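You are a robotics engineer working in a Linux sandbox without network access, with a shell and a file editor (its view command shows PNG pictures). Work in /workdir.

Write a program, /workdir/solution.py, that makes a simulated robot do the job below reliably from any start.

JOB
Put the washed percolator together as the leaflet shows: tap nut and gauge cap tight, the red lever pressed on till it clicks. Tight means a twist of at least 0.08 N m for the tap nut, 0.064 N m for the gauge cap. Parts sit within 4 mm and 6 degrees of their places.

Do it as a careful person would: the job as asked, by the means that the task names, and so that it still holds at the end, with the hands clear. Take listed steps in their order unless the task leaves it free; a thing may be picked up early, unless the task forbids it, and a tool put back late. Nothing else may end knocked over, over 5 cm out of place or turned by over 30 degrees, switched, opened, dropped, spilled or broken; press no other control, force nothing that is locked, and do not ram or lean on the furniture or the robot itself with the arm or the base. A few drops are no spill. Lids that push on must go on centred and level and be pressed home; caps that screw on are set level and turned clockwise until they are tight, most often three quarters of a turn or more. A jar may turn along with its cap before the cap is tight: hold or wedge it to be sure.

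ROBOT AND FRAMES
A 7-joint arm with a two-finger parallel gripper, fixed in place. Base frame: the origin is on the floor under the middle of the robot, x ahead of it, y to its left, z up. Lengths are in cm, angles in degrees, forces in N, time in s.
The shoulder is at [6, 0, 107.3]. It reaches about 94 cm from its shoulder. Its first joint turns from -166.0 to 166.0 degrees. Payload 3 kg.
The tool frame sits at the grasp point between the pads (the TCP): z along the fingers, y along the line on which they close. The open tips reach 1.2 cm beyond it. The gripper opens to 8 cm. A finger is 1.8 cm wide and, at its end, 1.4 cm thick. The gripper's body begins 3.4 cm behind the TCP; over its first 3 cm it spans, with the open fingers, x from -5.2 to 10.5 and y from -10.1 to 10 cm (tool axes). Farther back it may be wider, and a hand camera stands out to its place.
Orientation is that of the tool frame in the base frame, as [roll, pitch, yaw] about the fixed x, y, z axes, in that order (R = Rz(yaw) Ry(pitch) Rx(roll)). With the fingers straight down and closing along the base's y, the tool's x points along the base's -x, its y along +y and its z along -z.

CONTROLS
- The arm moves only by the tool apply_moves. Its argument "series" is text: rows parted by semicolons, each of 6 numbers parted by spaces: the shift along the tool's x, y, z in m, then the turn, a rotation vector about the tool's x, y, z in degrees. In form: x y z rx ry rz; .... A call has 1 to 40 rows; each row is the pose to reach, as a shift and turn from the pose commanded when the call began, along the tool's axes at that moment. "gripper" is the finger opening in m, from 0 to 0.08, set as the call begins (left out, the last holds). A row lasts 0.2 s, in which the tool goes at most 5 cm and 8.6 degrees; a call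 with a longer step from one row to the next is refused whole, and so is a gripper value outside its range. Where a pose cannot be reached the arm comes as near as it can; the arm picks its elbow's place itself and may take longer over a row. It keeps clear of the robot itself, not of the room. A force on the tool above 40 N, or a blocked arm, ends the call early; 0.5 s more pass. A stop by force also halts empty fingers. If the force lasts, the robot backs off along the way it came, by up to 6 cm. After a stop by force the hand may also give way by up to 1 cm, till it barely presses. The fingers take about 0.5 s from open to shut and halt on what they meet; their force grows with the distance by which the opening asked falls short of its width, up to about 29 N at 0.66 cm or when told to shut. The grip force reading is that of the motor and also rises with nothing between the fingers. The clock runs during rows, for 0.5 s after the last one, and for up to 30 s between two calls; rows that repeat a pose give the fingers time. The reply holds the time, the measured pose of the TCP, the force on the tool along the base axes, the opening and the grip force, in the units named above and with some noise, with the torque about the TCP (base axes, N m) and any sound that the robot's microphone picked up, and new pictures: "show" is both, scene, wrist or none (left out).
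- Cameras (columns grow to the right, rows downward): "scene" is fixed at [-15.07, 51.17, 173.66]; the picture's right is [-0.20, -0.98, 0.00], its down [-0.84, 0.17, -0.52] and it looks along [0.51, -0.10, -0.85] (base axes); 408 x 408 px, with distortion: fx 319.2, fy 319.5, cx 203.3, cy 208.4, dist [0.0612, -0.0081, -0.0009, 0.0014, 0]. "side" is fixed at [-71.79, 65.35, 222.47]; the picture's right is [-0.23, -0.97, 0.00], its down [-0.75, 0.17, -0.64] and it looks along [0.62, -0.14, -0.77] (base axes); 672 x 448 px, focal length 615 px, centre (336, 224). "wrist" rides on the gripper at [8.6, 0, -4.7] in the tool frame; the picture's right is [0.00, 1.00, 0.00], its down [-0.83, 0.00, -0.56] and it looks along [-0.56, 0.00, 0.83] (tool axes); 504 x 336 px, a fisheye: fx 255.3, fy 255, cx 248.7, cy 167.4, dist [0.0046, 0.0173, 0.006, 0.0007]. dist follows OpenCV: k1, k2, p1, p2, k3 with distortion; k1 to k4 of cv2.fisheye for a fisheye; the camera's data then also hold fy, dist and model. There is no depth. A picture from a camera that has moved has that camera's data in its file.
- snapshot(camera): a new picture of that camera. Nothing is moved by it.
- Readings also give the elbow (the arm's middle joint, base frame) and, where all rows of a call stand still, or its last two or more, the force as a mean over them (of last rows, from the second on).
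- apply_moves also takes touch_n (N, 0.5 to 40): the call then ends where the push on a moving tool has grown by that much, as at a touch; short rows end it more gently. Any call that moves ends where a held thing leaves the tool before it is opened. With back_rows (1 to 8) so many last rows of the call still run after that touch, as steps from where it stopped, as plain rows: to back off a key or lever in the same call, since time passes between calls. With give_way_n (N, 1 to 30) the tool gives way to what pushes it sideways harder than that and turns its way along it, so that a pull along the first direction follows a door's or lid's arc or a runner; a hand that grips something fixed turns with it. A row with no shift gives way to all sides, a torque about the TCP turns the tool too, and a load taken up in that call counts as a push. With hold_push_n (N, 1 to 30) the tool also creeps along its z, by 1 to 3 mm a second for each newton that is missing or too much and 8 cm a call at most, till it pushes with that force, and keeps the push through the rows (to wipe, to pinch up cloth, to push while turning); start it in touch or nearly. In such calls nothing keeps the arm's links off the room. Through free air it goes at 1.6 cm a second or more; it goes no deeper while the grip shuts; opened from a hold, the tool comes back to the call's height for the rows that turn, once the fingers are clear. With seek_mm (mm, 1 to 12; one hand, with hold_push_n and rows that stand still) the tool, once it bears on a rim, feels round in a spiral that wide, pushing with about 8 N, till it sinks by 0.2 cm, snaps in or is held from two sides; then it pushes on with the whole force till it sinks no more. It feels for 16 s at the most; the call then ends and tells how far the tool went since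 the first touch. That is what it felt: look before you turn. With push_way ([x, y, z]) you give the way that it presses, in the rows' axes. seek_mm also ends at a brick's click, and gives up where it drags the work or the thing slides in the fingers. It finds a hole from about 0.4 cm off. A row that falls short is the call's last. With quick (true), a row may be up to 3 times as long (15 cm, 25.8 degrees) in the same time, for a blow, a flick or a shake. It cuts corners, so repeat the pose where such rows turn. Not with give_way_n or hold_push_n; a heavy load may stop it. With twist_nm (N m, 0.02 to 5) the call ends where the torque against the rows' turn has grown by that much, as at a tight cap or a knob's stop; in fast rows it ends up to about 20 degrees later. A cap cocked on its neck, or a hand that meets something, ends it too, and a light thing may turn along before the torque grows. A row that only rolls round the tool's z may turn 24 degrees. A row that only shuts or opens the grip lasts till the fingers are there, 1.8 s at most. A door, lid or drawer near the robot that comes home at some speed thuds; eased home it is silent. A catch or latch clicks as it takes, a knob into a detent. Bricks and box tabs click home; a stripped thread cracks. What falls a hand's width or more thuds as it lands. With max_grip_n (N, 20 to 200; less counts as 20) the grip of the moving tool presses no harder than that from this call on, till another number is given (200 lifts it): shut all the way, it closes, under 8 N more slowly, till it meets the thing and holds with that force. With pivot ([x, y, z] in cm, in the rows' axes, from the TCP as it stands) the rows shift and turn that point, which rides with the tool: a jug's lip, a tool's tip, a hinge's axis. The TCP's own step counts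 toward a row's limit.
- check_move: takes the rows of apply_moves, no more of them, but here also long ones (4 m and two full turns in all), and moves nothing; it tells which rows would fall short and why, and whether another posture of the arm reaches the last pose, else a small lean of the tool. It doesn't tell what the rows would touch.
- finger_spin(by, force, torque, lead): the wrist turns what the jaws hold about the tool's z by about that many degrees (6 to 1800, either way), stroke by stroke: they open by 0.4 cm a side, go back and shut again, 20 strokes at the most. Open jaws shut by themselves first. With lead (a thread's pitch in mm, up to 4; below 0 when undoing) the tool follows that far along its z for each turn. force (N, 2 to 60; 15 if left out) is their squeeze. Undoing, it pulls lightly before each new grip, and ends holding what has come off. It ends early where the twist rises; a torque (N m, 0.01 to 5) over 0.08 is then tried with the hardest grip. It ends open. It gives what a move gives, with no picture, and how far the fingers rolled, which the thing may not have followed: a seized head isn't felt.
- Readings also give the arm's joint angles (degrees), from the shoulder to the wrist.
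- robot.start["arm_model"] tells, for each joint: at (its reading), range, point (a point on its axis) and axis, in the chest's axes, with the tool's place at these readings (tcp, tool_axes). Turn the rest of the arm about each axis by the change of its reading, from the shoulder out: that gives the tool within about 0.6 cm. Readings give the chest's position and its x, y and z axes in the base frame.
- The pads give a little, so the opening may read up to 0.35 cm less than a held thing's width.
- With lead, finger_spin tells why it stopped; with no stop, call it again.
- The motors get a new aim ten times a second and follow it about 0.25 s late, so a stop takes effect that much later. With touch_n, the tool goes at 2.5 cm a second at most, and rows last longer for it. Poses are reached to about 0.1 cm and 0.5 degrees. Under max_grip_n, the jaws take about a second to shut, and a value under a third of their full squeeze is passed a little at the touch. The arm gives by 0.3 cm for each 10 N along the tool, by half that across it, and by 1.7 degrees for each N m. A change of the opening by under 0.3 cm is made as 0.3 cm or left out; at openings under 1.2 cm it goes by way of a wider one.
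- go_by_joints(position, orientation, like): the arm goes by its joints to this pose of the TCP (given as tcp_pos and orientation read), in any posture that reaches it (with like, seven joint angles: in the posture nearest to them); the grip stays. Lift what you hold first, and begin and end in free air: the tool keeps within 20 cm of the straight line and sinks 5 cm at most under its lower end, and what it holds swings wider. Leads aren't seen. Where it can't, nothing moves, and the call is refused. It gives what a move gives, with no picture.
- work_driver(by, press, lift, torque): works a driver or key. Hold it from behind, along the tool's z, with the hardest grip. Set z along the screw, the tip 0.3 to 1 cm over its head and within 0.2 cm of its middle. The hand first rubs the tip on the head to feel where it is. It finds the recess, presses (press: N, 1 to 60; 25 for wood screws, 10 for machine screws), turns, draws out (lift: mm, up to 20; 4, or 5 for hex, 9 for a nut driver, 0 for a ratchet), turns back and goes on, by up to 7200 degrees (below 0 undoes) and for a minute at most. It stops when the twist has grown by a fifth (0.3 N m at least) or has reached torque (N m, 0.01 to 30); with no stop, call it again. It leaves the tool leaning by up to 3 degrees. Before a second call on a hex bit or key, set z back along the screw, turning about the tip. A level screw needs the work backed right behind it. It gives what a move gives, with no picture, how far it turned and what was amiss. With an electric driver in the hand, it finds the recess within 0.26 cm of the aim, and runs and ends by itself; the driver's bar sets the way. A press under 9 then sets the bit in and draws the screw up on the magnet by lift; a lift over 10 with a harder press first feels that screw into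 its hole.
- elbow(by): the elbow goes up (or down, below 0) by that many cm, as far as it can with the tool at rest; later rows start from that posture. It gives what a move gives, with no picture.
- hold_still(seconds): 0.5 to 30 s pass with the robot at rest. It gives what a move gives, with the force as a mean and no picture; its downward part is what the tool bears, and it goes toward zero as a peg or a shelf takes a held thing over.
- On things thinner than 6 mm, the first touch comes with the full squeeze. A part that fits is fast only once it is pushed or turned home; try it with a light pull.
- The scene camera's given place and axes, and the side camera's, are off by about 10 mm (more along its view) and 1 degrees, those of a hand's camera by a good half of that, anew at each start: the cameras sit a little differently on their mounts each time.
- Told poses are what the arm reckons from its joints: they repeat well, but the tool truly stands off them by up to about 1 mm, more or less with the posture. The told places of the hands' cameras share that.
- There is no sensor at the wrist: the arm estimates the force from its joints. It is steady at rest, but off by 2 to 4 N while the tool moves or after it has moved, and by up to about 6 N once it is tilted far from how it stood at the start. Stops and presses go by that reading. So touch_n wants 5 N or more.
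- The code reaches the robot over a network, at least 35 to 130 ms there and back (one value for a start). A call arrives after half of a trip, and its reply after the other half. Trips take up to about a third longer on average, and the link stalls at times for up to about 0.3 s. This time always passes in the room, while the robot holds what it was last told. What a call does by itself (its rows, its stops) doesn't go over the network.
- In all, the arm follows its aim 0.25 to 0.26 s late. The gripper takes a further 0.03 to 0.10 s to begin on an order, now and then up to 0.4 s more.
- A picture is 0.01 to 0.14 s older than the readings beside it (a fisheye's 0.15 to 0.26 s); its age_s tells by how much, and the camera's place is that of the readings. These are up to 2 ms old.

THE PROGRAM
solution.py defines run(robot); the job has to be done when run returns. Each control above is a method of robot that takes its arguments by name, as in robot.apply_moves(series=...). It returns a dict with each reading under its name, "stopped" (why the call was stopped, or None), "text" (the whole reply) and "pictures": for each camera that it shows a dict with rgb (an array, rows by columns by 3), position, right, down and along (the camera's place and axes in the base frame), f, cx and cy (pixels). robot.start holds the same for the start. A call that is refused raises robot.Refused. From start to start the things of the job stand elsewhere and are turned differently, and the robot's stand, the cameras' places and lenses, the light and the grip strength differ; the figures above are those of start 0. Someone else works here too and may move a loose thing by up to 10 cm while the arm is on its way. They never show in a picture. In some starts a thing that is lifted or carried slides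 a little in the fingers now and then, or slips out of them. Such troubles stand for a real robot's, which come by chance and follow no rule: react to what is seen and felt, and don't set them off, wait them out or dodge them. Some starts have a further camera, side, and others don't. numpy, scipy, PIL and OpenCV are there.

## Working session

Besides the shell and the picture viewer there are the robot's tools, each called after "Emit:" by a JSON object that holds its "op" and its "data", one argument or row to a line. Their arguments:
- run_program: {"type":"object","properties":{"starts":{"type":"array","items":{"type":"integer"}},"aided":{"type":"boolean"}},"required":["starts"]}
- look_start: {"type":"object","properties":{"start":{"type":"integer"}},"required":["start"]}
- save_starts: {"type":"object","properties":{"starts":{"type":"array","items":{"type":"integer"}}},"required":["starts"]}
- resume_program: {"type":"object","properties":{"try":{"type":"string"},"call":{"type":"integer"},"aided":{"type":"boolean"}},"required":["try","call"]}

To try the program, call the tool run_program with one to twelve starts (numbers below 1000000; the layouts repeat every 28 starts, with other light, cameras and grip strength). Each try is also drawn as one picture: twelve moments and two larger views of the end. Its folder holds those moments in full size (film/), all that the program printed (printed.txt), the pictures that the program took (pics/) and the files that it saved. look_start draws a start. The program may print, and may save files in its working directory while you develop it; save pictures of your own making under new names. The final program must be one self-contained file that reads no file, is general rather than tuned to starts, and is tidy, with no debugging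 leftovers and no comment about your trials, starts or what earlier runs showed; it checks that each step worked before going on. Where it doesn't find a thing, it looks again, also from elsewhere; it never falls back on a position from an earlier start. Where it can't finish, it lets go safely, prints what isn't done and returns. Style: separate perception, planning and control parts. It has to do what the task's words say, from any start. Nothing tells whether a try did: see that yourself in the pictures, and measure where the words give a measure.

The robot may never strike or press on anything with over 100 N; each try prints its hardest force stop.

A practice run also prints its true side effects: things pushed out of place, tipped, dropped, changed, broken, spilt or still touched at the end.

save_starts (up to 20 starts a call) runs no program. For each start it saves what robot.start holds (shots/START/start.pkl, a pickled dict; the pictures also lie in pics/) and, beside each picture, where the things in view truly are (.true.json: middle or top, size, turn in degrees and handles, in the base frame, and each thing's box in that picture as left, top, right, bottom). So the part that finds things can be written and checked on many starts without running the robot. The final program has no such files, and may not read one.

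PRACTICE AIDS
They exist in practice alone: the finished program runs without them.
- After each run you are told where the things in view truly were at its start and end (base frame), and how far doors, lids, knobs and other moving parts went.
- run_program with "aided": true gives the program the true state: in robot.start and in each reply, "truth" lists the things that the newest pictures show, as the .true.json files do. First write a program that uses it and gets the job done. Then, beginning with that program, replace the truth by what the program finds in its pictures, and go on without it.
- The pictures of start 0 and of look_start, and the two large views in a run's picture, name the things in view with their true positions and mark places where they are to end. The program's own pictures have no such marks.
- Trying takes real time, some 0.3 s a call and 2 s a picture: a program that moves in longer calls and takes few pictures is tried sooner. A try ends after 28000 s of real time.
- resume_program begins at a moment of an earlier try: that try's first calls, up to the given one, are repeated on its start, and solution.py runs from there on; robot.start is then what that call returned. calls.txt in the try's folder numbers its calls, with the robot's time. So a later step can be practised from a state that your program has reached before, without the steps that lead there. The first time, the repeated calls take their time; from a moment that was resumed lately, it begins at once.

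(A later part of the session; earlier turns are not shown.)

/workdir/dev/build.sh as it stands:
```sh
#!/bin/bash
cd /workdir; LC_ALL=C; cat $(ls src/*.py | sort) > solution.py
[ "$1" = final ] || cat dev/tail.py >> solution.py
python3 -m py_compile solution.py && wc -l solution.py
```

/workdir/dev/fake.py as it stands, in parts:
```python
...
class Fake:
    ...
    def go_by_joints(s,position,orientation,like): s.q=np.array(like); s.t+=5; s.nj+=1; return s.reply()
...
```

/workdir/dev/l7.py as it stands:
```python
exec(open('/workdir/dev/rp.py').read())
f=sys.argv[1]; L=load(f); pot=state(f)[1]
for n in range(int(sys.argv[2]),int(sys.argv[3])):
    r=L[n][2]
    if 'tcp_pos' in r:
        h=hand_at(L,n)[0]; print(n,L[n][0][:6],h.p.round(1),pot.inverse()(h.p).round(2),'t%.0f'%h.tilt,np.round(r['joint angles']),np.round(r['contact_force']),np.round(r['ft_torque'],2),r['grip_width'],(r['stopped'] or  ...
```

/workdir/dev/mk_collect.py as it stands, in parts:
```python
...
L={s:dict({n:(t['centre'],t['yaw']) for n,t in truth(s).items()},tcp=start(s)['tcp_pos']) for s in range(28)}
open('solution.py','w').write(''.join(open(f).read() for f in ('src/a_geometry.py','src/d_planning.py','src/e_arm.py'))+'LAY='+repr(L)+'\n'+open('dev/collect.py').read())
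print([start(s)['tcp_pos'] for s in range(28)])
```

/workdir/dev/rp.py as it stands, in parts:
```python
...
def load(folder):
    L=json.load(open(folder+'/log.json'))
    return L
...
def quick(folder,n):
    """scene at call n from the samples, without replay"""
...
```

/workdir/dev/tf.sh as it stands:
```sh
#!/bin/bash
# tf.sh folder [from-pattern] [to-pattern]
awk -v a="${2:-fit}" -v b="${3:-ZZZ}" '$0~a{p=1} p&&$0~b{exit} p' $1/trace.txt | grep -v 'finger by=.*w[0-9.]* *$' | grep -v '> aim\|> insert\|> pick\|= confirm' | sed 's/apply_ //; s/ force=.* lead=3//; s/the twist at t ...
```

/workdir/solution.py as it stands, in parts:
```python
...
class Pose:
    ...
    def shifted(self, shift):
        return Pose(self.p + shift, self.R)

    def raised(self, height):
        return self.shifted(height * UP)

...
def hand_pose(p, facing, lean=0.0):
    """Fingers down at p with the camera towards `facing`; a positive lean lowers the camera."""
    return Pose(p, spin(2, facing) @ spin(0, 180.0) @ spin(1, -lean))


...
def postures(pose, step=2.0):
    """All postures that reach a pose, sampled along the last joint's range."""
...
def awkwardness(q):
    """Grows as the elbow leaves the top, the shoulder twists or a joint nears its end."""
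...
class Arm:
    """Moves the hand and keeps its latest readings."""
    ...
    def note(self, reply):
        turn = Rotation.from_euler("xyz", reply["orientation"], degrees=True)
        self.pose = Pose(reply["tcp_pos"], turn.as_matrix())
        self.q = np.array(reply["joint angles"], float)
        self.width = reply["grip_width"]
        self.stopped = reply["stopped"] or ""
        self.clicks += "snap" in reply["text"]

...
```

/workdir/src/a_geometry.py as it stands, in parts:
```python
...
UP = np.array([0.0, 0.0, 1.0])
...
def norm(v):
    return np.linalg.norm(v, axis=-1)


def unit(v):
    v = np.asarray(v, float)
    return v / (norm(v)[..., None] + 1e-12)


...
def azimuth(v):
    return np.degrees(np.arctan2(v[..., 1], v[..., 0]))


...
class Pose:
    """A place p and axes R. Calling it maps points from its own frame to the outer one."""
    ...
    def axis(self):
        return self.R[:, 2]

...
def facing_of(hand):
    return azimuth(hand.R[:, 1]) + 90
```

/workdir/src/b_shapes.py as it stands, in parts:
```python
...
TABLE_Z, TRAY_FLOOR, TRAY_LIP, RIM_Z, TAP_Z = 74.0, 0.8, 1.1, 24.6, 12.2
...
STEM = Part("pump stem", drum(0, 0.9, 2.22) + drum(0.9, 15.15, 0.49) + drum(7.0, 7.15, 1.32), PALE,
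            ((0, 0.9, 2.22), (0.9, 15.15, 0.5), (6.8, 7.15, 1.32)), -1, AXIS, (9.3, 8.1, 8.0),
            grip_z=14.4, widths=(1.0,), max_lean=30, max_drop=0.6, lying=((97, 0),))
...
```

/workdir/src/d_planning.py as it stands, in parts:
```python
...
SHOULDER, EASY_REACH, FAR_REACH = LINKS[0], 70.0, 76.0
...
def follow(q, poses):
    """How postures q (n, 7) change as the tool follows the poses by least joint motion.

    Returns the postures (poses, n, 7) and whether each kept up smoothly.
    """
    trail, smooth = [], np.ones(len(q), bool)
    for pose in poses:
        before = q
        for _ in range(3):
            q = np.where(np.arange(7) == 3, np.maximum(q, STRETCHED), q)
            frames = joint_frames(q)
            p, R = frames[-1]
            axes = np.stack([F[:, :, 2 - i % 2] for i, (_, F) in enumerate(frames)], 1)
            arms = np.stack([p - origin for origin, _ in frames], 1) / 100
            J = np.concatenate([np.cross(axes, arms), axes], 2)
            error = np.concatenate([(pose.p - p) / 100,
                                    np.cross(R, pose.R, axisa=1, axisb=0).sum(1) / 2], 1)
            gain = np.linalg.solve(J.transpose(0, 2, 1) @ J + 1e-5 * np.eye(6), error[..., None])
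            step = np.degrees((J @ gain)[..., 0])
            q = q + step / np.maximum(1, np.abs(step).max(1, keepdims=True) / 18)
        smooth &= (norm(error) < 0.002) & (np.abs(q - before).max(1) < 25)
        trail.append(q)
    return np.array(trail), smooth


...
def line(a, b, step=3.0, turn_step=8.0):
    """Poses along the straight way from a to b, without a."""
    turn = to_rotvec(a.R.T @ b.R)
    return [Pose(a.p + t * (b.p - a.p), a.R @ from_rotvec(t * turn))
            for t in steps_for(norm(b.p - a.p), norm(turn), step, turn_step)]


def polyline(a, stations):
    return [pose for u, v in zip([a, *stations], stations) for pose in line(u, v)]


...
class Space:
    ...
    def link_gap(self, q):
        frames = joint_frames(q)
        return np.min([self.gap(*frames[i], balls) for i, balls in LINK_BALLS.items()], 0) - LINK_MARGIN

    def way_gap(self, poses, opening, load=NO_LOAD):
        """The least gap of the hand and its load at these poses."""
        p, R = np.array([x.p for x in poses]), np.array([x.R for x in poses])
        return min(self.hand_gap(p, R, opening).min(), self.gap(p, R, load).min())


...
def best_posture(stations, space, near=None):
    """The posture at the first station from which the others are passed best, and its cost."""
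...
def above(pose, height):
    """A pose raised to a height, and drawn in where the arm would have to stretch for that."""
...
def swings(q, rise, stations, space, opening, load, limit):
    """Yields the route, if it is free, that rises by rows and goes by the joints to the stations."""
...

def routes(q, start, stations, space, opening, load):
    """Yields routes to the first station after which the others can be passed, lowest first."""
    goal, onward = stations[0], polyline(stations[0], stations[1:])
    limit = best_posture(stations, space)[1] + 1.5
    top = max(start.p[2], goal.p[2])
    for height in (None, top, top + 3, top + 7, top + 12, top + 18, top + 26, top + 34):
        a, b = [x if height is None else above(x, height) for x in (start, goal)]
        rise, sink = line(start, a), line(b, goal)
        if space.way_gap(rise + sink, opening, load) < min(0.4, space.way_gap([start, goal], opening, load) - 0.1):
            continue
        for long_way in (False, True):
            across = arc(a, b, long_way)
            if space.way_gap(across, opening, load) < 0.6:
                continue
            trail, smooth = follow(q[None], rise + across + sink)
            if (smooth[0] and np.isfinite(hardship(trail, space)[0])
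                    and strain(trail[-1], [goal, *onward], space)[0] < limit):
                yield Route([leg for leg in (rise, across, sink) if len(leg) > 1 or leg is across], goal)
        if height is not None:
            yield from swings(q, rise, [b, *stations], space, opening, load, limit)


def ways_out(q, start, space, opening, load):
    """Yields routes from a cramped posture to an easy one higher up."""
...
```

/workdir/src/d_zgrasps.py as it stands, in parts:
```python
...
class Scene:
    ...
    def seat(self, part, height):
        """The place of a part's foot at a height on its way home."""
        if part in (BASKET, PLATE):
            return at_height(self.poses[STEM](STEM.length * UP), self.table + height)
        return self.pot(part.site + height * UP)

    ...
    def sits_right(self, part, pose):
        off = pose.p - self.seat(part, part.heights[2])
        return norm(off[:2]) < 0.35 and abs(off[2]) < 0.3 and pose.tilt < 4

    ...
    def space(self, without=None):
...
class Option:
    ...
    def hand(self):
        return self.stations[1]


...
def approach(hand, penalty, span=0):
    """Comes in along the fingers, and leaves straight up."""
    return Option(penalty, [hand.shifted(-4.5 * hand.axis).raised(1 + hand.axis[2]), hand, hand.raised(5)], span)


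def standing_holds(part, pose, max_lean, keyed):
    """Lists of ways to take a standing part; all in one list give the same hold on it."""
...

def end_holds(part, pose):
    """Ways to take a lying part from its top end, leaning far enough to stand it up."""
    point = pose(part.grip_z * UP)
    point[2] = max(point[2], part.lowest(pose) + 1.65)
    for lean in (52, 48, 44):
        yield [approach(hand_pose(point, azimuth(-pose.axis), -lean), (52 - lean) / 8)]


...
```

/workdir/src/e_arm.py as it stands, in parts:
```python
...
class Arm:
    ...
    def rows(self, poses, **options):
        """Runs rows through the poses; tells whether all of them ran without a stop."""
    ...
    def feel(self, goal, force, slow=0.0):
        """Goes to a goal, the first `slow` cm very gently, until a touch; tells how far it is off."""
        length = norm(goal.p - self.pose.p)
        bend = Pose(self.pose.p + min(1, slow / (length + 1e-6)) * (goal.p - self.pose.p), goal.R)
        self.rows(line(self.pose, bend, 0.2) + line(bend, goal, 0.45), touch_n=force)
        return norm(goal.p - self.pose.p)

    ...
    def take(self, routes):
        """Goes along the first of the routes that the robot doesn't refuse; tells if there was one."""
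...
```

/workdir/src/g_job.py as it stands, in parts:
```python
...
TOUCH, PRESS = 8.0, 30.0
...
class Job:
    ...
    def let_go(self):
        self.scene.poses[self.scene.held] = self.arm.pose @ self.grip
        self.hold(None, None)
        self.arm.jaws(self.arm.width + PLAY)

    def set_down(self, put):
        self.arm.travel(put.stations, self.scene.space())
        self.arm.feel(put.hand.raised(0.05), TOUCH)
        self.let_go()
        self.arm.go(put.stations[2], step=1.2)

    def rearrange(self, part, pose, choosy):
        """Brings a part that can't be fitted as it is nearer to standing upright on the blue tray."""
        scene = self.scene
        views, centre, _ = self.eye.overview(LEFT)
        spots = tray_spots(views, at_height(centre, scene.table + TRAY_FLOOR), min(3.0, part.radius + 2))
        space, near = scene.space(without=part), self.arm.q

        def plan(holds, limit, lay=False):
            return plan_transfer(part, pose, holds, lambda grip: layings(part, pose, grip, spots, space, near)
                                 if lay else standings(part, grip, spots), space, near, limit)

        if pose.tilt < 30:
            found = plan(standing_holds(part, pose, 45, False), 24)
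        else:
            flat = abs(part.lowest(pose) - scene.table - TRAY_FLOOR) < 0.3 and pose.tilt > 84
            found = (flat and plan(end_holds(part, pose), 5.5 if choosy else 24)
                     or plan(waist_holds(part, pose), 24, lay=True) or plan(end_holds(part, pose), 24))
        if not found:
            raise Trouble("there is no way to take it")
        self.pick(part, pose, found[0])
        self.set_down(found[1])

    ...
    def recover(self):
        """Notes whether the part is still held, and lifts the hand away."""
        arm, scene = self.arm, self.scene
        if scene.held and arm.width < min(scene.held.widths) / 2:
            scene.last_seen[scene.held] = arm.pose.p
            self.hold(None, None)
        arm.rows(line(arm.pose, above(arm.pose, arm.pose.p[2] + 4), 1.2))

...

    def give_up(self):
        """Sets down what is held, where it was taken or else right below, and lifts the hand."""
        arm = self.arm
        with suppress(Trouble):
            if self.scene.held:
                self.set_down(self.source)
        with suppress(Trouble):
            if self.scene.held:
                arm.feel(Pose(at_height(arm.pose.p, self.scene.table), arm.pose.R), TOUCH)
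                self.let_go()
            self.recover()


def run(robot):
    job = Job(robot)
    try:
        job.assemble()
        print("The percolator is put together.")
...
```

```bash
cd /workdir && python3 - <<'EOF'
import glob,json,numpy as np
for f in sorted(glob.glob('runs/0[12]*/log.json')):
    L=json.load(open(f)); out=[ '%.2f'%r['grip_width'] for name,k,r in L if name=='go_by_joints' and 'joint angles' in r and r['grip_width']<1.3 and r['grip_width']>0.3]
    if out: print(f[5:-9],out,end='; ')
EOF
dev/build.sh final; cat >> solution.py <<'EOF'

def run(robot):
    arm=Arm(robot); print(arm.q, arm.pose.p)
    def gj(tag,pose,like):
        a=Rotation.from_matrix(pose.R).as_euler('xyz',degrees=True)
        k={} if like is None else dict(like=list(map(float,like)))
        try:
            arm.note(robot.go_by_joints(position=pose.p.tolist(),orientation=a.tolist(),**k)); print(tag,'ok',arm.q,np.round(like) if like is not None else '')
        except robot.Refused as e: print(tag,'REFUSED',e, np.round(like) if like is not None else '')
    goal=hand_pose(np.array([51.07,34.05,120.6]),240)
    gj('target',goal,[59.7,0.1,-22.7,103,0.1,76.6,-23])
    gj('same',arm.pose,arm.q)
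    gj('up2',arm.pose.raised(2),arm.q)
    Q=postures(arm.pose); Q=Q[np.argsort(awkwardness(Q))]
    gj('same pose, best posture',arm.pose,Q[0])
    gj('target, no like',goal,None)
    gj('target',goal,[37,0.1,0,103,0.1,76.6,-23])
    gj('target lower',goal.shifted(np.array([3,2,0])),[37,5,0,100,0.1,76.6,-23])
EOF
```

```text
020_start13 ['0.95', '0.95']; 020_start19 ['0.91']; 020_start5 ['0.93']; 020_start6 ['0.95']; 021_start11 ['0.95']; 021_start2 ['0.94']; 022_start15 ['0.88', '0.96']; 022_start17 ['0.96']; 022_start2 ['0.94', '0.94']; 023_start15 ['0.96']; 023_start16 ['0.95']; 023_start17 ['0.94']; 023_start18 ['0.95']; 023_start2 ['0.94']; 023_start21 ['0.95']; 023_start26 ['0.96']; 1714 solution.py
```

Emit:
{"op": "resume_program", "data": {
  "try": "023_start26",
  "call": 204
}}

```text
start 26: the program ran to its end; ended at 519 s after 7 calls; force stops 0; side effects: pc tube is still touched; picture: runs/024_start26/film.png
truly, at the start (base frame, cm): percolator middle [48.0, 44.5, 86.3], turned -45.0 degrees; tap plunger middle [16.4, 54.4, 77.2], turned 142.0 degrees; sight tube middle [54.6, 21.2, 83.1], turned -48.0 degrees; pump stem middle [81.7, 35.0, 81.6], turned -48.0 degrees; filter basket middle [69.8, 30.9, 77.3], turned -48.0 degrees; spreader plate middle [65.6, 12.7, 75.8], turned -48.0 degrees; percolator lid middle [29.6, 68.8, 77.4], turned -48.0 degrees; tap nut middle [19.1, 58.3, 75.7], turned -47.0 degrees; tap lever middle [18.8, 46.9, 75.0], turned 150.0 degrees; gauge cap middle [24.2, 50.9, 76.3], turned -48.0 degrees
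truly, at the end (base frame, cm): percolator middle [48.0, 44.4, 86.3], turned -45.0 degrees; tap plunger middle [38.6, 35.1, 85.8], turned -168.0 degrees; sight tube middle [54.0, 35.9, 113.0], turned 72.0 degrees; pump stem middle [81.7, 35.0, 81.6], turned -48.0 degrees; filter basket middle [69.8, 30.9, 77.3], turned -48.0 degrees; spreader plate middle [65.6, 12.7, 75.8], turned -48.0 degrees; percolator lid middle [29.6, 68.8, 77.4], turned -48.0 degrees; tap nut middle [38.7, 35.2, 86.1], turned 23.0 degrees; tap lever middle [38.6, 35.1, 89.4], turned 135.0 degrees; gauge cap middle [24.2, 50.9, 76.3], turned -48.0 degrees
[ 123.4   20.6 -111.1  104.6   19.    83.6   69. ] [ 54.67  21.07 120.57]
target REFUSED it found no way there; nothing moved [ 60.   0. -23. 103.   0.  77. -23.]
same ok [ 121.    23.  -110.1  104.5   21.3   84.3   67.2] [ 123.   21. -111.  105.   19.   84.   69.]
up2 ok [ 118.    24.9 -109.6  101.2   23.2   87.9   65.9] [ 121.   23. -110.  104.   21.   84.   67.]
same pose, best posture REFUSED it found no way there; nothing moved [ 14.  -6.   9. 102.   1.  83.  83.]
target, no like ok [ 88.1   0.4 -51.2  98.3   0.2  81.3 -22.9] 
target ok [ 88.1   0.4 -51.2  98.3   0.3  81.3 -22.9] [ 37.   0.   0. 103.   0.  77. -23.]
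target lower ok [ 37.9   7.4  -1.1  89.2   0.   83.4 -23.3] [ 37.   5.   0. 100.   0.  77. -23.]
```

```bash
cd /workdir && python3 - <<'EOF'
p='src/d_planning.py'; s=open(p).read()
s=s.replace('''def routes(q, start, stations, space, opening, load):
    """Yields routes to the first station after which the others can be passed, lowest first."""
    goal, onward = stations[0], polyline(stations[0], stations[1:])
    limit = best_posture(stations, space)[1] + 1.5
''','''def routes(q, start, stations, space, opening, load, allowance=0):
    """Yields routes to the first station after which the others can be passed, lowest first.

    With an allowance the arm may arrive in a worse posture, and goes by rows alone.
    """
    goal, onward = stations[0], polyline(stations[0], stations[1:])
    limit = best_posture(stations, space)[1] + 1.5 + allowance
''')
s=s.replace("        if height is not None:\n            yield from swings(q, rise, [b,","        if height is not None and not allowance:\n            yield from swings(q, rise, [b,")
open(p,'w').write(s)
p='src/e_arm.py'; s=open(p).read()
s=s.replace('''        for _ in range(3):
            if self.take(routes(self.q, self.pose, stations, space, self.width, self.load)):
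                return True
            self.take(ways_out(self.q, self.pose, space, self.width, self.load))
''','''        for allowance in (0, 3, 0, 7, 0, 20):
            if self.take(routes(self.q, self.pose, stations, space, self.width, self.load, allowance)):
                return True
            if allowance:
                self.take(ways_out(self.q, self.pose, space, self.width, self.load))
''')
s=s.replace('''        """Goes to a goal, the first `slow` cm very gently, until a touch; tells how far it is off."""
        length = norm(goal.p - self.pose.p)
        bend = Pose(self.pose.p + min(1, slow / (length + 1e-6)) * (goal.p - self.pose.p), goal.R)
        self.rows(line(self.pose, bend, 0.2) + line(bend, goal, 0.45), touch_n=force)
''','''        """Goes to a goal until a touch; tells how far it is off.

        The first `slow` cm and the last piece of the way are gone very gently.
        """
        way = goal.p - self.pose.p
        first = min(slow, norm(way))
        a, b = (Pose(self.pose.p + gone * unit(way), goal.R) for gone in (first, max(first, norm(way) - 1.2)))
        self.rows(line(self.pose, a, 0.2) + line(a, b, 0.45) + line(b, goal, 0.2), touch_n=force)
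''')
open(p,'w').write(s)
p='src/d_zgrasps.py'; s=open(p).read()
s=s.replace('''        off = pose.p - self.seat(part, part.heights[2])
''','''        off = pose(part.middle) - part.middle - self.seat(part, part.heights[2])
''')
open(p,'w').write(s)
EOF
grep -n -A3 'def unit' src/a_geometry.py; cat > dev/t8.py <<'EOF'
exec(open('/workdir/dev/rp.py').read())
job=quick(sys.argv[1],int(sys.argv[2])); sc,arm=job.scene,job.arm; part=STEM; pose=sc.poses[part]
print(pose.p,[p.name for p in sc.poses],[p.name for p in sc.fitted])
sp=sc.space(part); print(sp.floor)
R=[]
for opts in standing_holds(part,pose,45,False):
    for o in opts:
        gap=sp.way_gap([o.stations[0],*polyline(o.stations[0],o.stations[1:])],part.opening)
        q,c=best_posture(o.stations,sp)
        if q is not None: R.append((c+o.penalty if np.isfinite(c) else 99,o.penalty,gap,facing_of(o.hand),np.degrees(np.arcsin(o.hand.R[2,0])),*q, sp.link_gap(q)))
R.sort()
for r in R[:10]: print(np.round(r,1))
print(len(R))
EOF
timeout 500 python3 dev/t8.py runs/023_start16 263; grep -h 'stem\|plan_tr' runs/019_start16/trace.txt | tail -12 | cut -c1-150 | head -8
```

```text
33:def unit(v):
34-    v = np.asarray(v, float)
35-    return v / (norm(v)[..., None] + 1e-12)
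36-
[85.62 42.16 74.01] ['percolator lid', 'spreader plate', 'filter basket', 'pump stem', 'tap plunger', 'tap nut', 'tap lever', 'sight tube', 'gauge cap'] ['tap plunger', 'tap nut', 'tap lever', 'sight tube', 'gauge cap']
75.029
[ 99.    3.8   5.4 195.  -30.1  57.8  86.9 -81.2  47.5  84.3  55.6  -5.    1.2]
[ 99.    3.8   5.6 180.  -30.1  54.2  87.5 -81.1  38.6  72.1  57.7  19.    0.8]
[ 99.    3.8   6.4 210.  -30.   54.1  77.3 -62.   49.7  74.1  50.1 -25.    1.9]
[ 99.    3.8   6.9 225.  -30.   50.6  78.4 -63.7  46.   83.3  56.5 -43.    3.3]
[ 99.    3.8   8.  240.  -30.   36.9  76.  -40.7  32.6  64.1  58.7 -53.    4.4]
[  99.     3.8    8.4   45.    30.    21.1   63.4   10.3   50.9    2.3   37.9 -203.     2.7]
[  99.     3.8    9.9   30.    30.    50.6   71.9  -48.9   50.6   60.1   45.1 -203.     1.8]
[  99.     3.8   10.1   -0.    30.1   54.2   87.5  -81.1   38.6   72.1   57.7 -161.     0.8]
[  99.     3.8   10.7   15.    30.1   57.8   86.9  -81.2   47.5   84.3   55.6 -185.     1.2]
[ 99.    4.6   4.9 195.  -37.1  61.4  77.8 -63.2  58.5  70.4  37.8  -9.   -1.3]
70
 > rearrange pump stem #257
  = plan_transfer 9.5 [-25.44 18.27 15.11] t142.9 y-165 0.4 [15.03 -37.15 15.85] t143.0 y-45
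  > pick pump stem #261
 = search pump stem 2v q0.77 [15.25 -37.45 0.82] t0.1 y135 truth [15.3 -37.3] z0.8 t0
 = plan_transfer 0.3 [15.29 -37.44 15.22] t179.9 y-160 0.3 [-0.00 0.00 22.50] t180.0 y-87
 > pick pump stem #281
 > aim pump stem #291
 > insert pump stem #293
```

View /workdir/runs/023_start16/film.png

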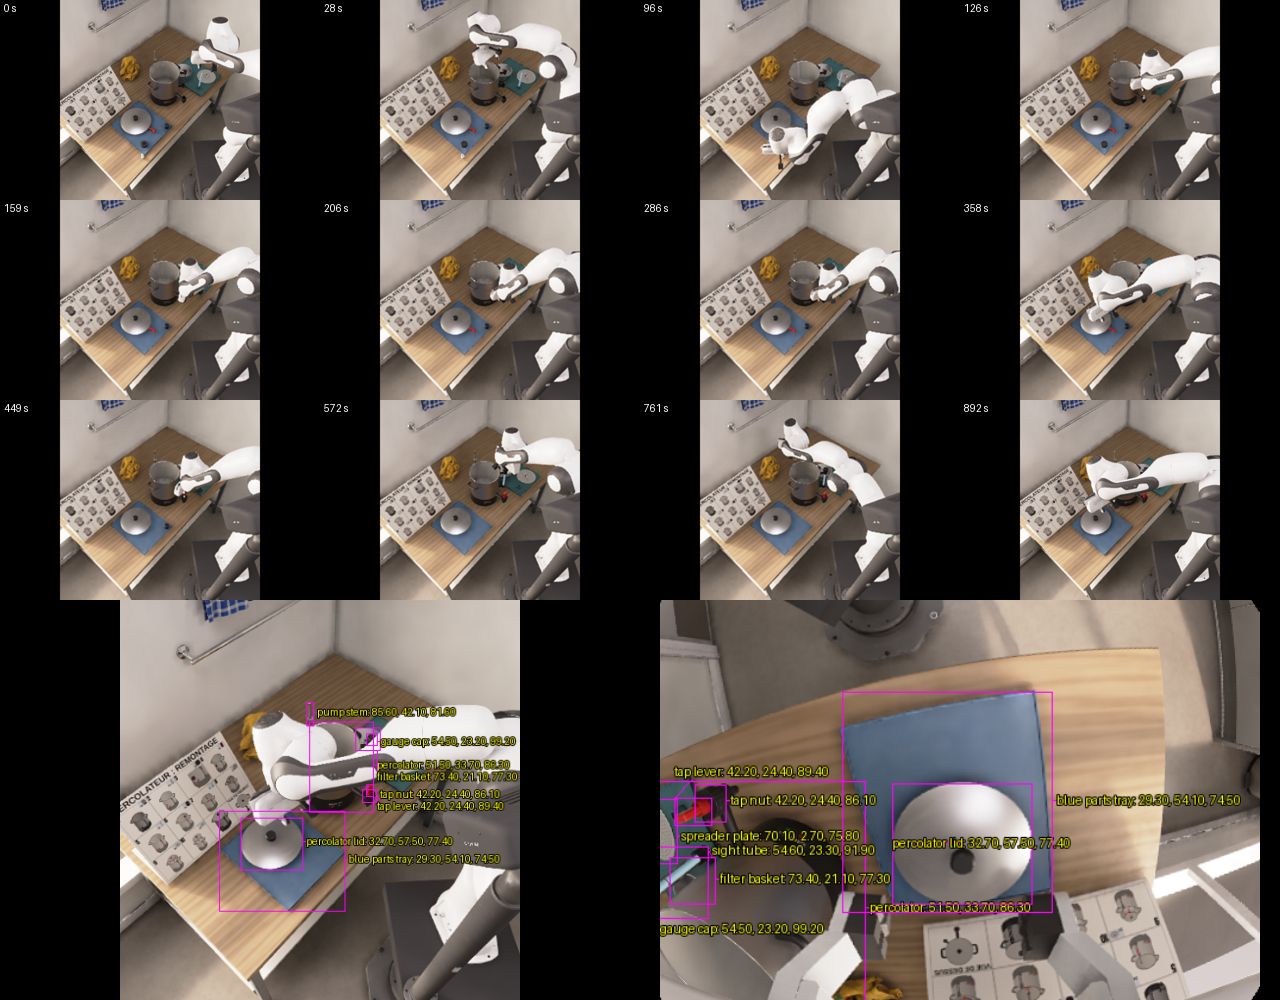

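```bash
cd /workdir && cat > dev/t8.py <<'EOF'
exec(open('/workdir/dev/rp.py').read())
job=quick(sys.argv[1],int(sys.argv[2])); sc,arm=job.scene,job.arm; part=STEM; pose=sc.poses[part]
sp=sc.space(part)
for lean in (-15,-22,-26,-30,-34,-37,-41,-45,-52,-60):
  row=[]
  for facing in range(180,271,15):
    hand=hand_pose(pose(part.grip_z*UP),facing,-lean); 
    if hand.axis@(pose.p-SHOULDER)*1<-40: pass
    best=None
    for l in (lean,-lean):
        hand=hand_pose(pose(part.grip_z*UP),facing,l); Q=postures(hand)
        if len(Q):
            g=sp.link_gap(Q); a=awkwardness(Q); k=np.argmin(a+3*np.maximum(0,2-g)); 
            row.append('%d: g%.1f a%.0f q4=%.0f'%(facing,g[k],a[k],Q[k,3]))
  print(lean,' | '.join(row))
print(sp.posts.round(1))
EOF
timeout 500 python3 dev/t8.py runs/023_start16 263 | head -12; python3 dev/l7.py runs/019_start16 262 272 | cut -c1-140
```

```text
-15 
-22 
-26 
-30 
-34 195: g-3.9 a2 q4=34 | 210: g-2.8 a1 q4=38 | 225: g-1.1 a2 q4=30
-37 195: g-4.9 a1 q4=42 | 210: g-3.2 a1 q4=42 | 225: g-1.0 a1 q4=38
-41 180: g-5.6 a0 q4=38 | 195: g-5.4 a0 q4=47 | 210: g-4.1 a2 q4=46 | 225: g-2.0 a0 q4=44 | 240: g-0.3 a1 q4=31
-45 180: g-5.7 a0 q4=42 | 195: g-5.2 a0 q4=50 | 210: g-5.0 a1 q4=49 | 225: g-2.7 a0 q4=48 | 240: g-0.9 a0 q4=38
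-52 180: g-5.4 a0 q4=45 | 195: g-5.2 a0 q4=53 | 210: g-5.2 a0 q4=54 | 225: g-3.8 a0 q4=52 | 240: g-1.7 a0 q4=43
-60 180: g-5.6 a1 q4=51 | 195: g-5.6 a1 q4=56 | 210: g-5.5 a0 q4=54 | 225: g-4.3 a0 q4=47 | 240: g-2.4 a0 q4=46
[[ 54.5  36.8   9.7  10.1  98.5]
 [ 42.2  24.4   0.    1.6  86.1]Traceback (most recent call last):
  File "/workdir/dev/l7.py", line 2, in <module>
    f=sys.argv[1]; L=load(f); pot=state(f)[1]
                     ~~~~^^^
  File "<string>", line 9, in load
FileNotFoundError: [Errno 2] No such file or directory: 'runs/019_start16/log.json'
```

```bash
cd /workdir && cat > dev/t8.py <<'EOF'
exec(open('/workdir/dev/rp.py').read())
job=quick(sys.argv[1],int(sys.argv[2])); sc,arm=job.scene,job.arm; part=STEM; pose=sc.poses[part]
sp=sc.space(part); R=[]
for short,lean,facing in product((0,.5),range(28,62,3),range(190,271,5)):
    hand=hand_pose(pose((part.grip_z+short/2)*UP),facing,-lean); hand=hand.shifted(-short*hand.axis); Q=postures(hand,1.0)
    if len(Q): Q=Q[Q[:,3]>29.5]
    if len(Q):
        g=sp.link_gap(Q); a=awkwardness(Q); k=np.argmax(g-np.maximum(0,a-8))
        o=approach(hand,0); c=best_posture(o.stations,sp)[1]; c2=best_posture([*o.stations[:2],above(hand,hand.p[2]+5)],sp)[1]
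        R.append((g[k],a[k],short,lean,facing,c,c2,*Q[k]))
R.sort(reverse=True)
for r in R[:16]: print(np.round(r,1))
print(sorted((round(r[6],1),r[2:5]) for r in R)[:8])
EOF
timeout 500 python3 dev/t8.py runs/023_start16 263; grep -n -A5 'def hand_pose' src/a_geometry.py
```

```text
[]
124:def hand_pose(p, facing, lean=0.0):
125-    """Fingers down at p with the camera towards `facing`; a positive lean lowers the camera."""
126-    return Pose(p, spin(2, facing) @ spin(0, 180.0) @ spin(1, -lean))
127-
128-
129-def facing_of(hand):
```

```bash
cd /workdir && sed -i 's/facing,-lean); hand=hand.shifted/facing,lean); hand=hand.shifted/' dev/t8.py; timeout 500 python3 dev/t8.py runs/023_start16 263
```

```text
[   0.8    7.     0.5   37.   235.     3.3    3.3 -145.2  -78.8  151.1   31.6   58.9   45.8  -51. ]
[  0.7   2.5   0.5  40.  240.    3.4   3.4  34.5  79.2 -30.2  31.6  66.5  47.2 -60. ]
[  0.6   5.2   0.5  58.  255.    6.4   6.4   8.1  86.8  51.7  31.    4.7  41.5 -77. ]
[  0.5   1.4   0.5  43.  245.    3.8   3.8  25.4  77.5  -2.5  31.3  42.9  43.7 -64. ]
[  0.5   7.5   0.5  61.  255.    5.    5.    3.9  89.4  62.8  35.1  -5.1  38.8 -77. ]
[  0.4   1.7   0.5  34.  230.    4.1   4.1  28.9  77.7  -8.4  30.2  29.3  43.  -37. ]
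[  0.4   1.4   0.5  49.  250.    4.    4.   19.4  78.1  13.1  32.4  36.4  42.4 -73. ]
[   0.3    7.4    0.5   46.   245.     3.4    3.4 -146.4  -77.3  153.2   35.3   74.4   46.7  -73. ]
[  0.3   2.    0.5  40.  235.    3.6   3.6  38.9  77.2 -35.6  38.1  71.8  43.9 -58. ]
[  0.2   1.    0.5  52.  250.    3.6   3.6  27.1  76.8 -10.5  34.4  67.4  45.7 -82. ]
[  0.2   1.4   0.5  43.  240.    3.7   3.7  35.7  76.1 -27.9  37.9  70.3  43.8 -66. ]
[  0.1   0.5   0.5  37.  230.    3.3   3.3  31.8  73.4 -12.9  39.4  40.1  37.3 -44. ]
[  0.1   2.4   0.5  34.  225.    5.    5.   37.9  78.5 -33.5  33.8  55.   43.8 -37. ]
[ -0.    0.6   0.5  55.  250.    inf   inf  27.2  75.4 -10.3  37.3  72.8  44.8 -87. ]
[  -0.1    7.1    0.5   49.   245.     inf    inf -138.   -81.8  127.2   39.1  104.9   53.2  -78. ]
[ -0.2   3.8   0.   37.  230.    inf   inf  38.5  82.3 -42.   30.7  70.   45.6 -46. ]
[(np.float64(3.3), (0.5, 37, 230)), (np.float64(3.3), (0.5, 37, 235)), (np.float64(3.4), (0.5, 40, 240)), (np.float64(3.4), (0.5, 46, 245)), (np.float64(3.6), (0.5, 40, 235)), (np.float64(3.6), (0.5, 52, 250)), (np.float64(3.7), (0.5, 43, 240)), (np.float64(3.8), (0.5, 43, 245))]
```

```bash
cd /workdir && python3 - <<'EOF'
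p='src/d_zgrasps.py'; s=open(p).read()
s=s.replace('''def end_holds(part, pose):''','''def far_holds(part, pose):
    """Closely spaced ways to take a slim standing part by its very top, for an outstretched arm."""
    top, inward = pose((part.grip_z + 0.25) * UP), azimuth(SHOULDER - pose.p)
    for lean in range(25, 62, 3) if part.max_lean >= 30 else ():
        hands = [hand_pose(top, inward + turn, lean) for turn in range(-60, 61, 5)]
        yield [approach(hand.shifted(-0.5 * hand.axis), lean / 20) for hand in hands]


def end_holds(part, pose):''')
open(p,'w').write(s)
p='src/g_job.py'; s=open(p).read()
s=s.replace('''            found = plan(standing_holds(part, pose, 45, False), 24)
''','''            found = (plan(standing_holds(part, pose, 22 if part.wide else 45, False), 24)
                     or plan(far_holds(part, pose), 24))
''')
old=s[s.index('    def give_up'):s.index('def run(robot)')]
s=s.replace(old,'''    def give_up(self):
        """Sets what is held back where it was taken, if need be straight over the pot, and lifts the hand."""
        arm, scene = self.arm, self.scene
        with suppress(Trouble):
            if scene.held:
                self.set_down(self.source)
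        with suppress(Trouble):
            if scene.held:
                height = max(arm.pose.p[2], scene.table + RIM_Z + scene.held.length + 6)
                arm.rows(polyline(arm.pose, [above(x, height) for x in (arm.pose, self.source.hand)]))
                arm.feel(self.source.stations[0], TOUCH)
                arm.feel(self.source.hand, TOUCH)
                self.let_go()
            self.recover()


''')
open(p,'w').write(s)
EOF
dev/build.sh; for s in 17 18 21 25; do echo == $s; dev/tf.sh runs/023_start$s 'fit spreader' 'fit percolator' | grep 'left\|held\|search s\|g=0 ' | cut -c1-135; done; echo; for s in 18 12; do dev/tf.sh runs/023_start$s 'fit pump' 'fit filter' | grep 'left\|search' | cut -c1-135; done
```

```text
1832 solution.py
== 17
= search spreader plate 2v q0.89 [12.28 34.62 0.81] t0.1 y134 truth [12.2 34.6] z0.8 t0
#353 921s g=0 [12.23 34.64 2.56] F [2 0 1] w2.11 
#354 923s [12.24 34.62 7.21] F [0 0 -2] w0.00 stopped in row 6: the held thing left the tool; the commanded pose is 
= search spreader plate 2v q0.88 [12.23 34.75 0.78] t0.1 y134 truth [12.2 34.8] z0.8 t0
= search spreader plate 2v q0.89 [12.20 34.73 0.81] t0.2 y134 truth [12.2 34.8] z0.8 t0
#371 955s g=0 [12.23 34.76 2.60] F [-0 -0 0] w2.11 
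= sight_held q0.80 [0.02 0.03 1.81] lean 0.1 side 0.2 was [0.01 0.00 1.78] lean 0.2 side 0.0 dz-0.04 t0/0
#374 960s [12.17 34.79 27.52] F [1 1 1] w0.00 stopped in row 8: the held thing left the tool; the commanded pose is  heard: thud
= search spreader plate 2v q0.88 [12.10 34.76 0.79] t0.2 y134 truth [12.1 34.8] z0.8 t0
= search spreader plate 2v q0.89 [12.06 34.71 0.80] t0.1 y134 truth [12.1 34.8] z0.8 t0
#391 992s g=0 [12.04 34.77 2.50] F [1 0 1] w2.11 
= sight_held q0.79 [-0.03 0.03 1.70] lean 0.5 side 0.3 was [-0.02 -0.00 1.71] lean 0.4 side 0.0 dz-0.09 t0/0
= sight_held q0.78 [0.01 0.04 1.70] lean 0.1 side 0.3 was [-0.03 0.03 1.70] lean 0.5 side 0.3 dz-0.13 t0/1
== 18
= search spreader plate 2v q0.85 [10.48 36.01 0.75] t0.0 y135 truth [10.4 36.0] z0.8 t0
#336 831s g=0 [10.52 36.06 2.63] F [-0 -2 3] w2.15 
= sight_held q0.74 [0.01 0.06 1.80] lean -0.2 side -0.2 was [0.00 0.00 1.78] lean 0.1 side 0.0 dz-0.22 t0/0
#339 836s [11.42 35.54 20.44] F [1 -1 0] w0.00 stopped in row 6: the held thing left the tool; the commanded pose is  heard: thud
= search spreader plate 2v q0.88 [11.02 35.57 0.78] t0.2 y135 truth [11.0 35.6] z0.8 t0
= search spreader plate 2v q0.89 [10.99 35.54 0.82] t0.3 y135 truth [11.0 35.6] z0.8 t0
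#356 865s g=0 [11.04 35.60 2.61] F [-1 -2 1] w2.15 
= sight_held q0.65 [-0.06 0.04 1.78] lean 0.1 side -0.1 was [0.04 0.00 1.81] lean -0.0 side 0.0 dz-0.20 t0/0
= sight_held q0.72 [-0.04 0.03 1.79] lean -0.0 side -0.1 was [-0.06 0.04 1.78] lean 0.1 side -0.1 dz-0.16 t0/0
== 21
= search spreader plate 2v q0.89 [10.26 36.60 0.80] t0.1 y135 truth [10.2 36.5] z0.8 t0
#352 901s g=0 [10.23 36.57 2.65] F [-1 0 -1] w2.15 
#353 903s [10.24 36.52 7.64] F [-1 2 1] w0.00 stopped in row 7: the held thing left the tool; the commanded pose is 
= search spreader plate 2v q0.90 [10.29 36.59 0.79] t0.1 y135 truth [10.2 36.5] z0.8 t0
= search spreader plate 2v q0.90 [10.29 36.59 0.82] t0.1 y135 truth [10.2 36.5] z0.8 t0
#370 934s g=0 [10.28 36.62 2.64] F [-0 1 1] w2.15 
= sight_held q0.82 [0.06 0.04 1.81] lean -0.0 side 0.1 was [0.06 0.00 1.79] lean -0.1 side 0.0 dz0.02 t0/0
= sight_held q0.81 [0.10 0.01 1.80] lean -0.1 side 0.1 was [0.06 0.04 1.81] lean -0.0 side 0.1 dz0.10 t1/1
== 25
= search spreader plate 2v q0.91 [11.41 37.40 0.81] t0.3 y178 truth [11.5 37.4] z0.8 t0
#301 798s g=0 [11.33 37.52 2.63] F [0 1 0] w2.16 
= sight_held q0.81 [-0.00 0.03 1.81] lean -0.0 side 0.2 was [0.02 -0.00 1.81] lean 0.0 side 0.0 dz0.06 t0/0
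#304 804s [11.43 37.51 31.04] F [-0 0 -0] w0.00 stopped in row 10: the held thing left the tool; the commanded pose is heard: thud
= search spreader plate 2v q0.89 [11.23 37.31 0.79] t0.3 y178 truth [11.3 37.3] z0.8 t0
= search spreader plate 2v q0.90 [11.21 37.28 0.80] t0.2 y178 truth [11.3 37.3] z0.8 t0
#321 834s g=0 [11.26 37.42 2.66] F [-0 0 1] w2.13 
= sight_held q0.81 [0.09 0.03 1.84] lean -0.0 side -0.1 was [0.07 0.00 1.85] lean 0.1 side 0.0 dz-0.03 t0/0
= sight_held q0.80 [0.15 0.06 1.81] lean -0.2 side -0.2 was [0.09 0.03 1.84] lean -0.0 side -0.1 dz0.13 t0/0

= search pump stem 2v q0.67 [-7.99 38.57 0.87] t0.1 y135 truth [-8.0 38.6] z0.8 t0
#294 752s [-0.09 -0.02 24.88] F [-0 -1 2] w0.00 stopped in row 9: the held thing left the tool; the commanded pose is 
= search_seat pump stem 2v q0.72 [-0.05 0.07 7.93] t0.2 y-0 truth [0.1 0.1] z8.0 t0
= search pump stem 2v q0.73 [-7.34 36.59 0.87] t0.1 y135 truth [-7.4 36.6] z0.8 t0
#283 761s [-7.39 36.53 20.28] F [1 0 0] w0.00 stopped in row 7: the held thing left the tool; the commanded pose is 
= search pump stem 2v q0.69 [-7.47 36.95 0.83] t0.2 y135 truth [-7.5 36.9] z0.8 t0
= search pump stem 2v q0.77 [-7.47 36.91 0.80] t0.1 y135 truth [-7.5 36.9] z0.8 t0
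= search_seat pump stem 2v q0.74 [-0.03 -0.01 7.88] t0.1 y-0 truth [-0.0 0.0] z8.0 t0
```

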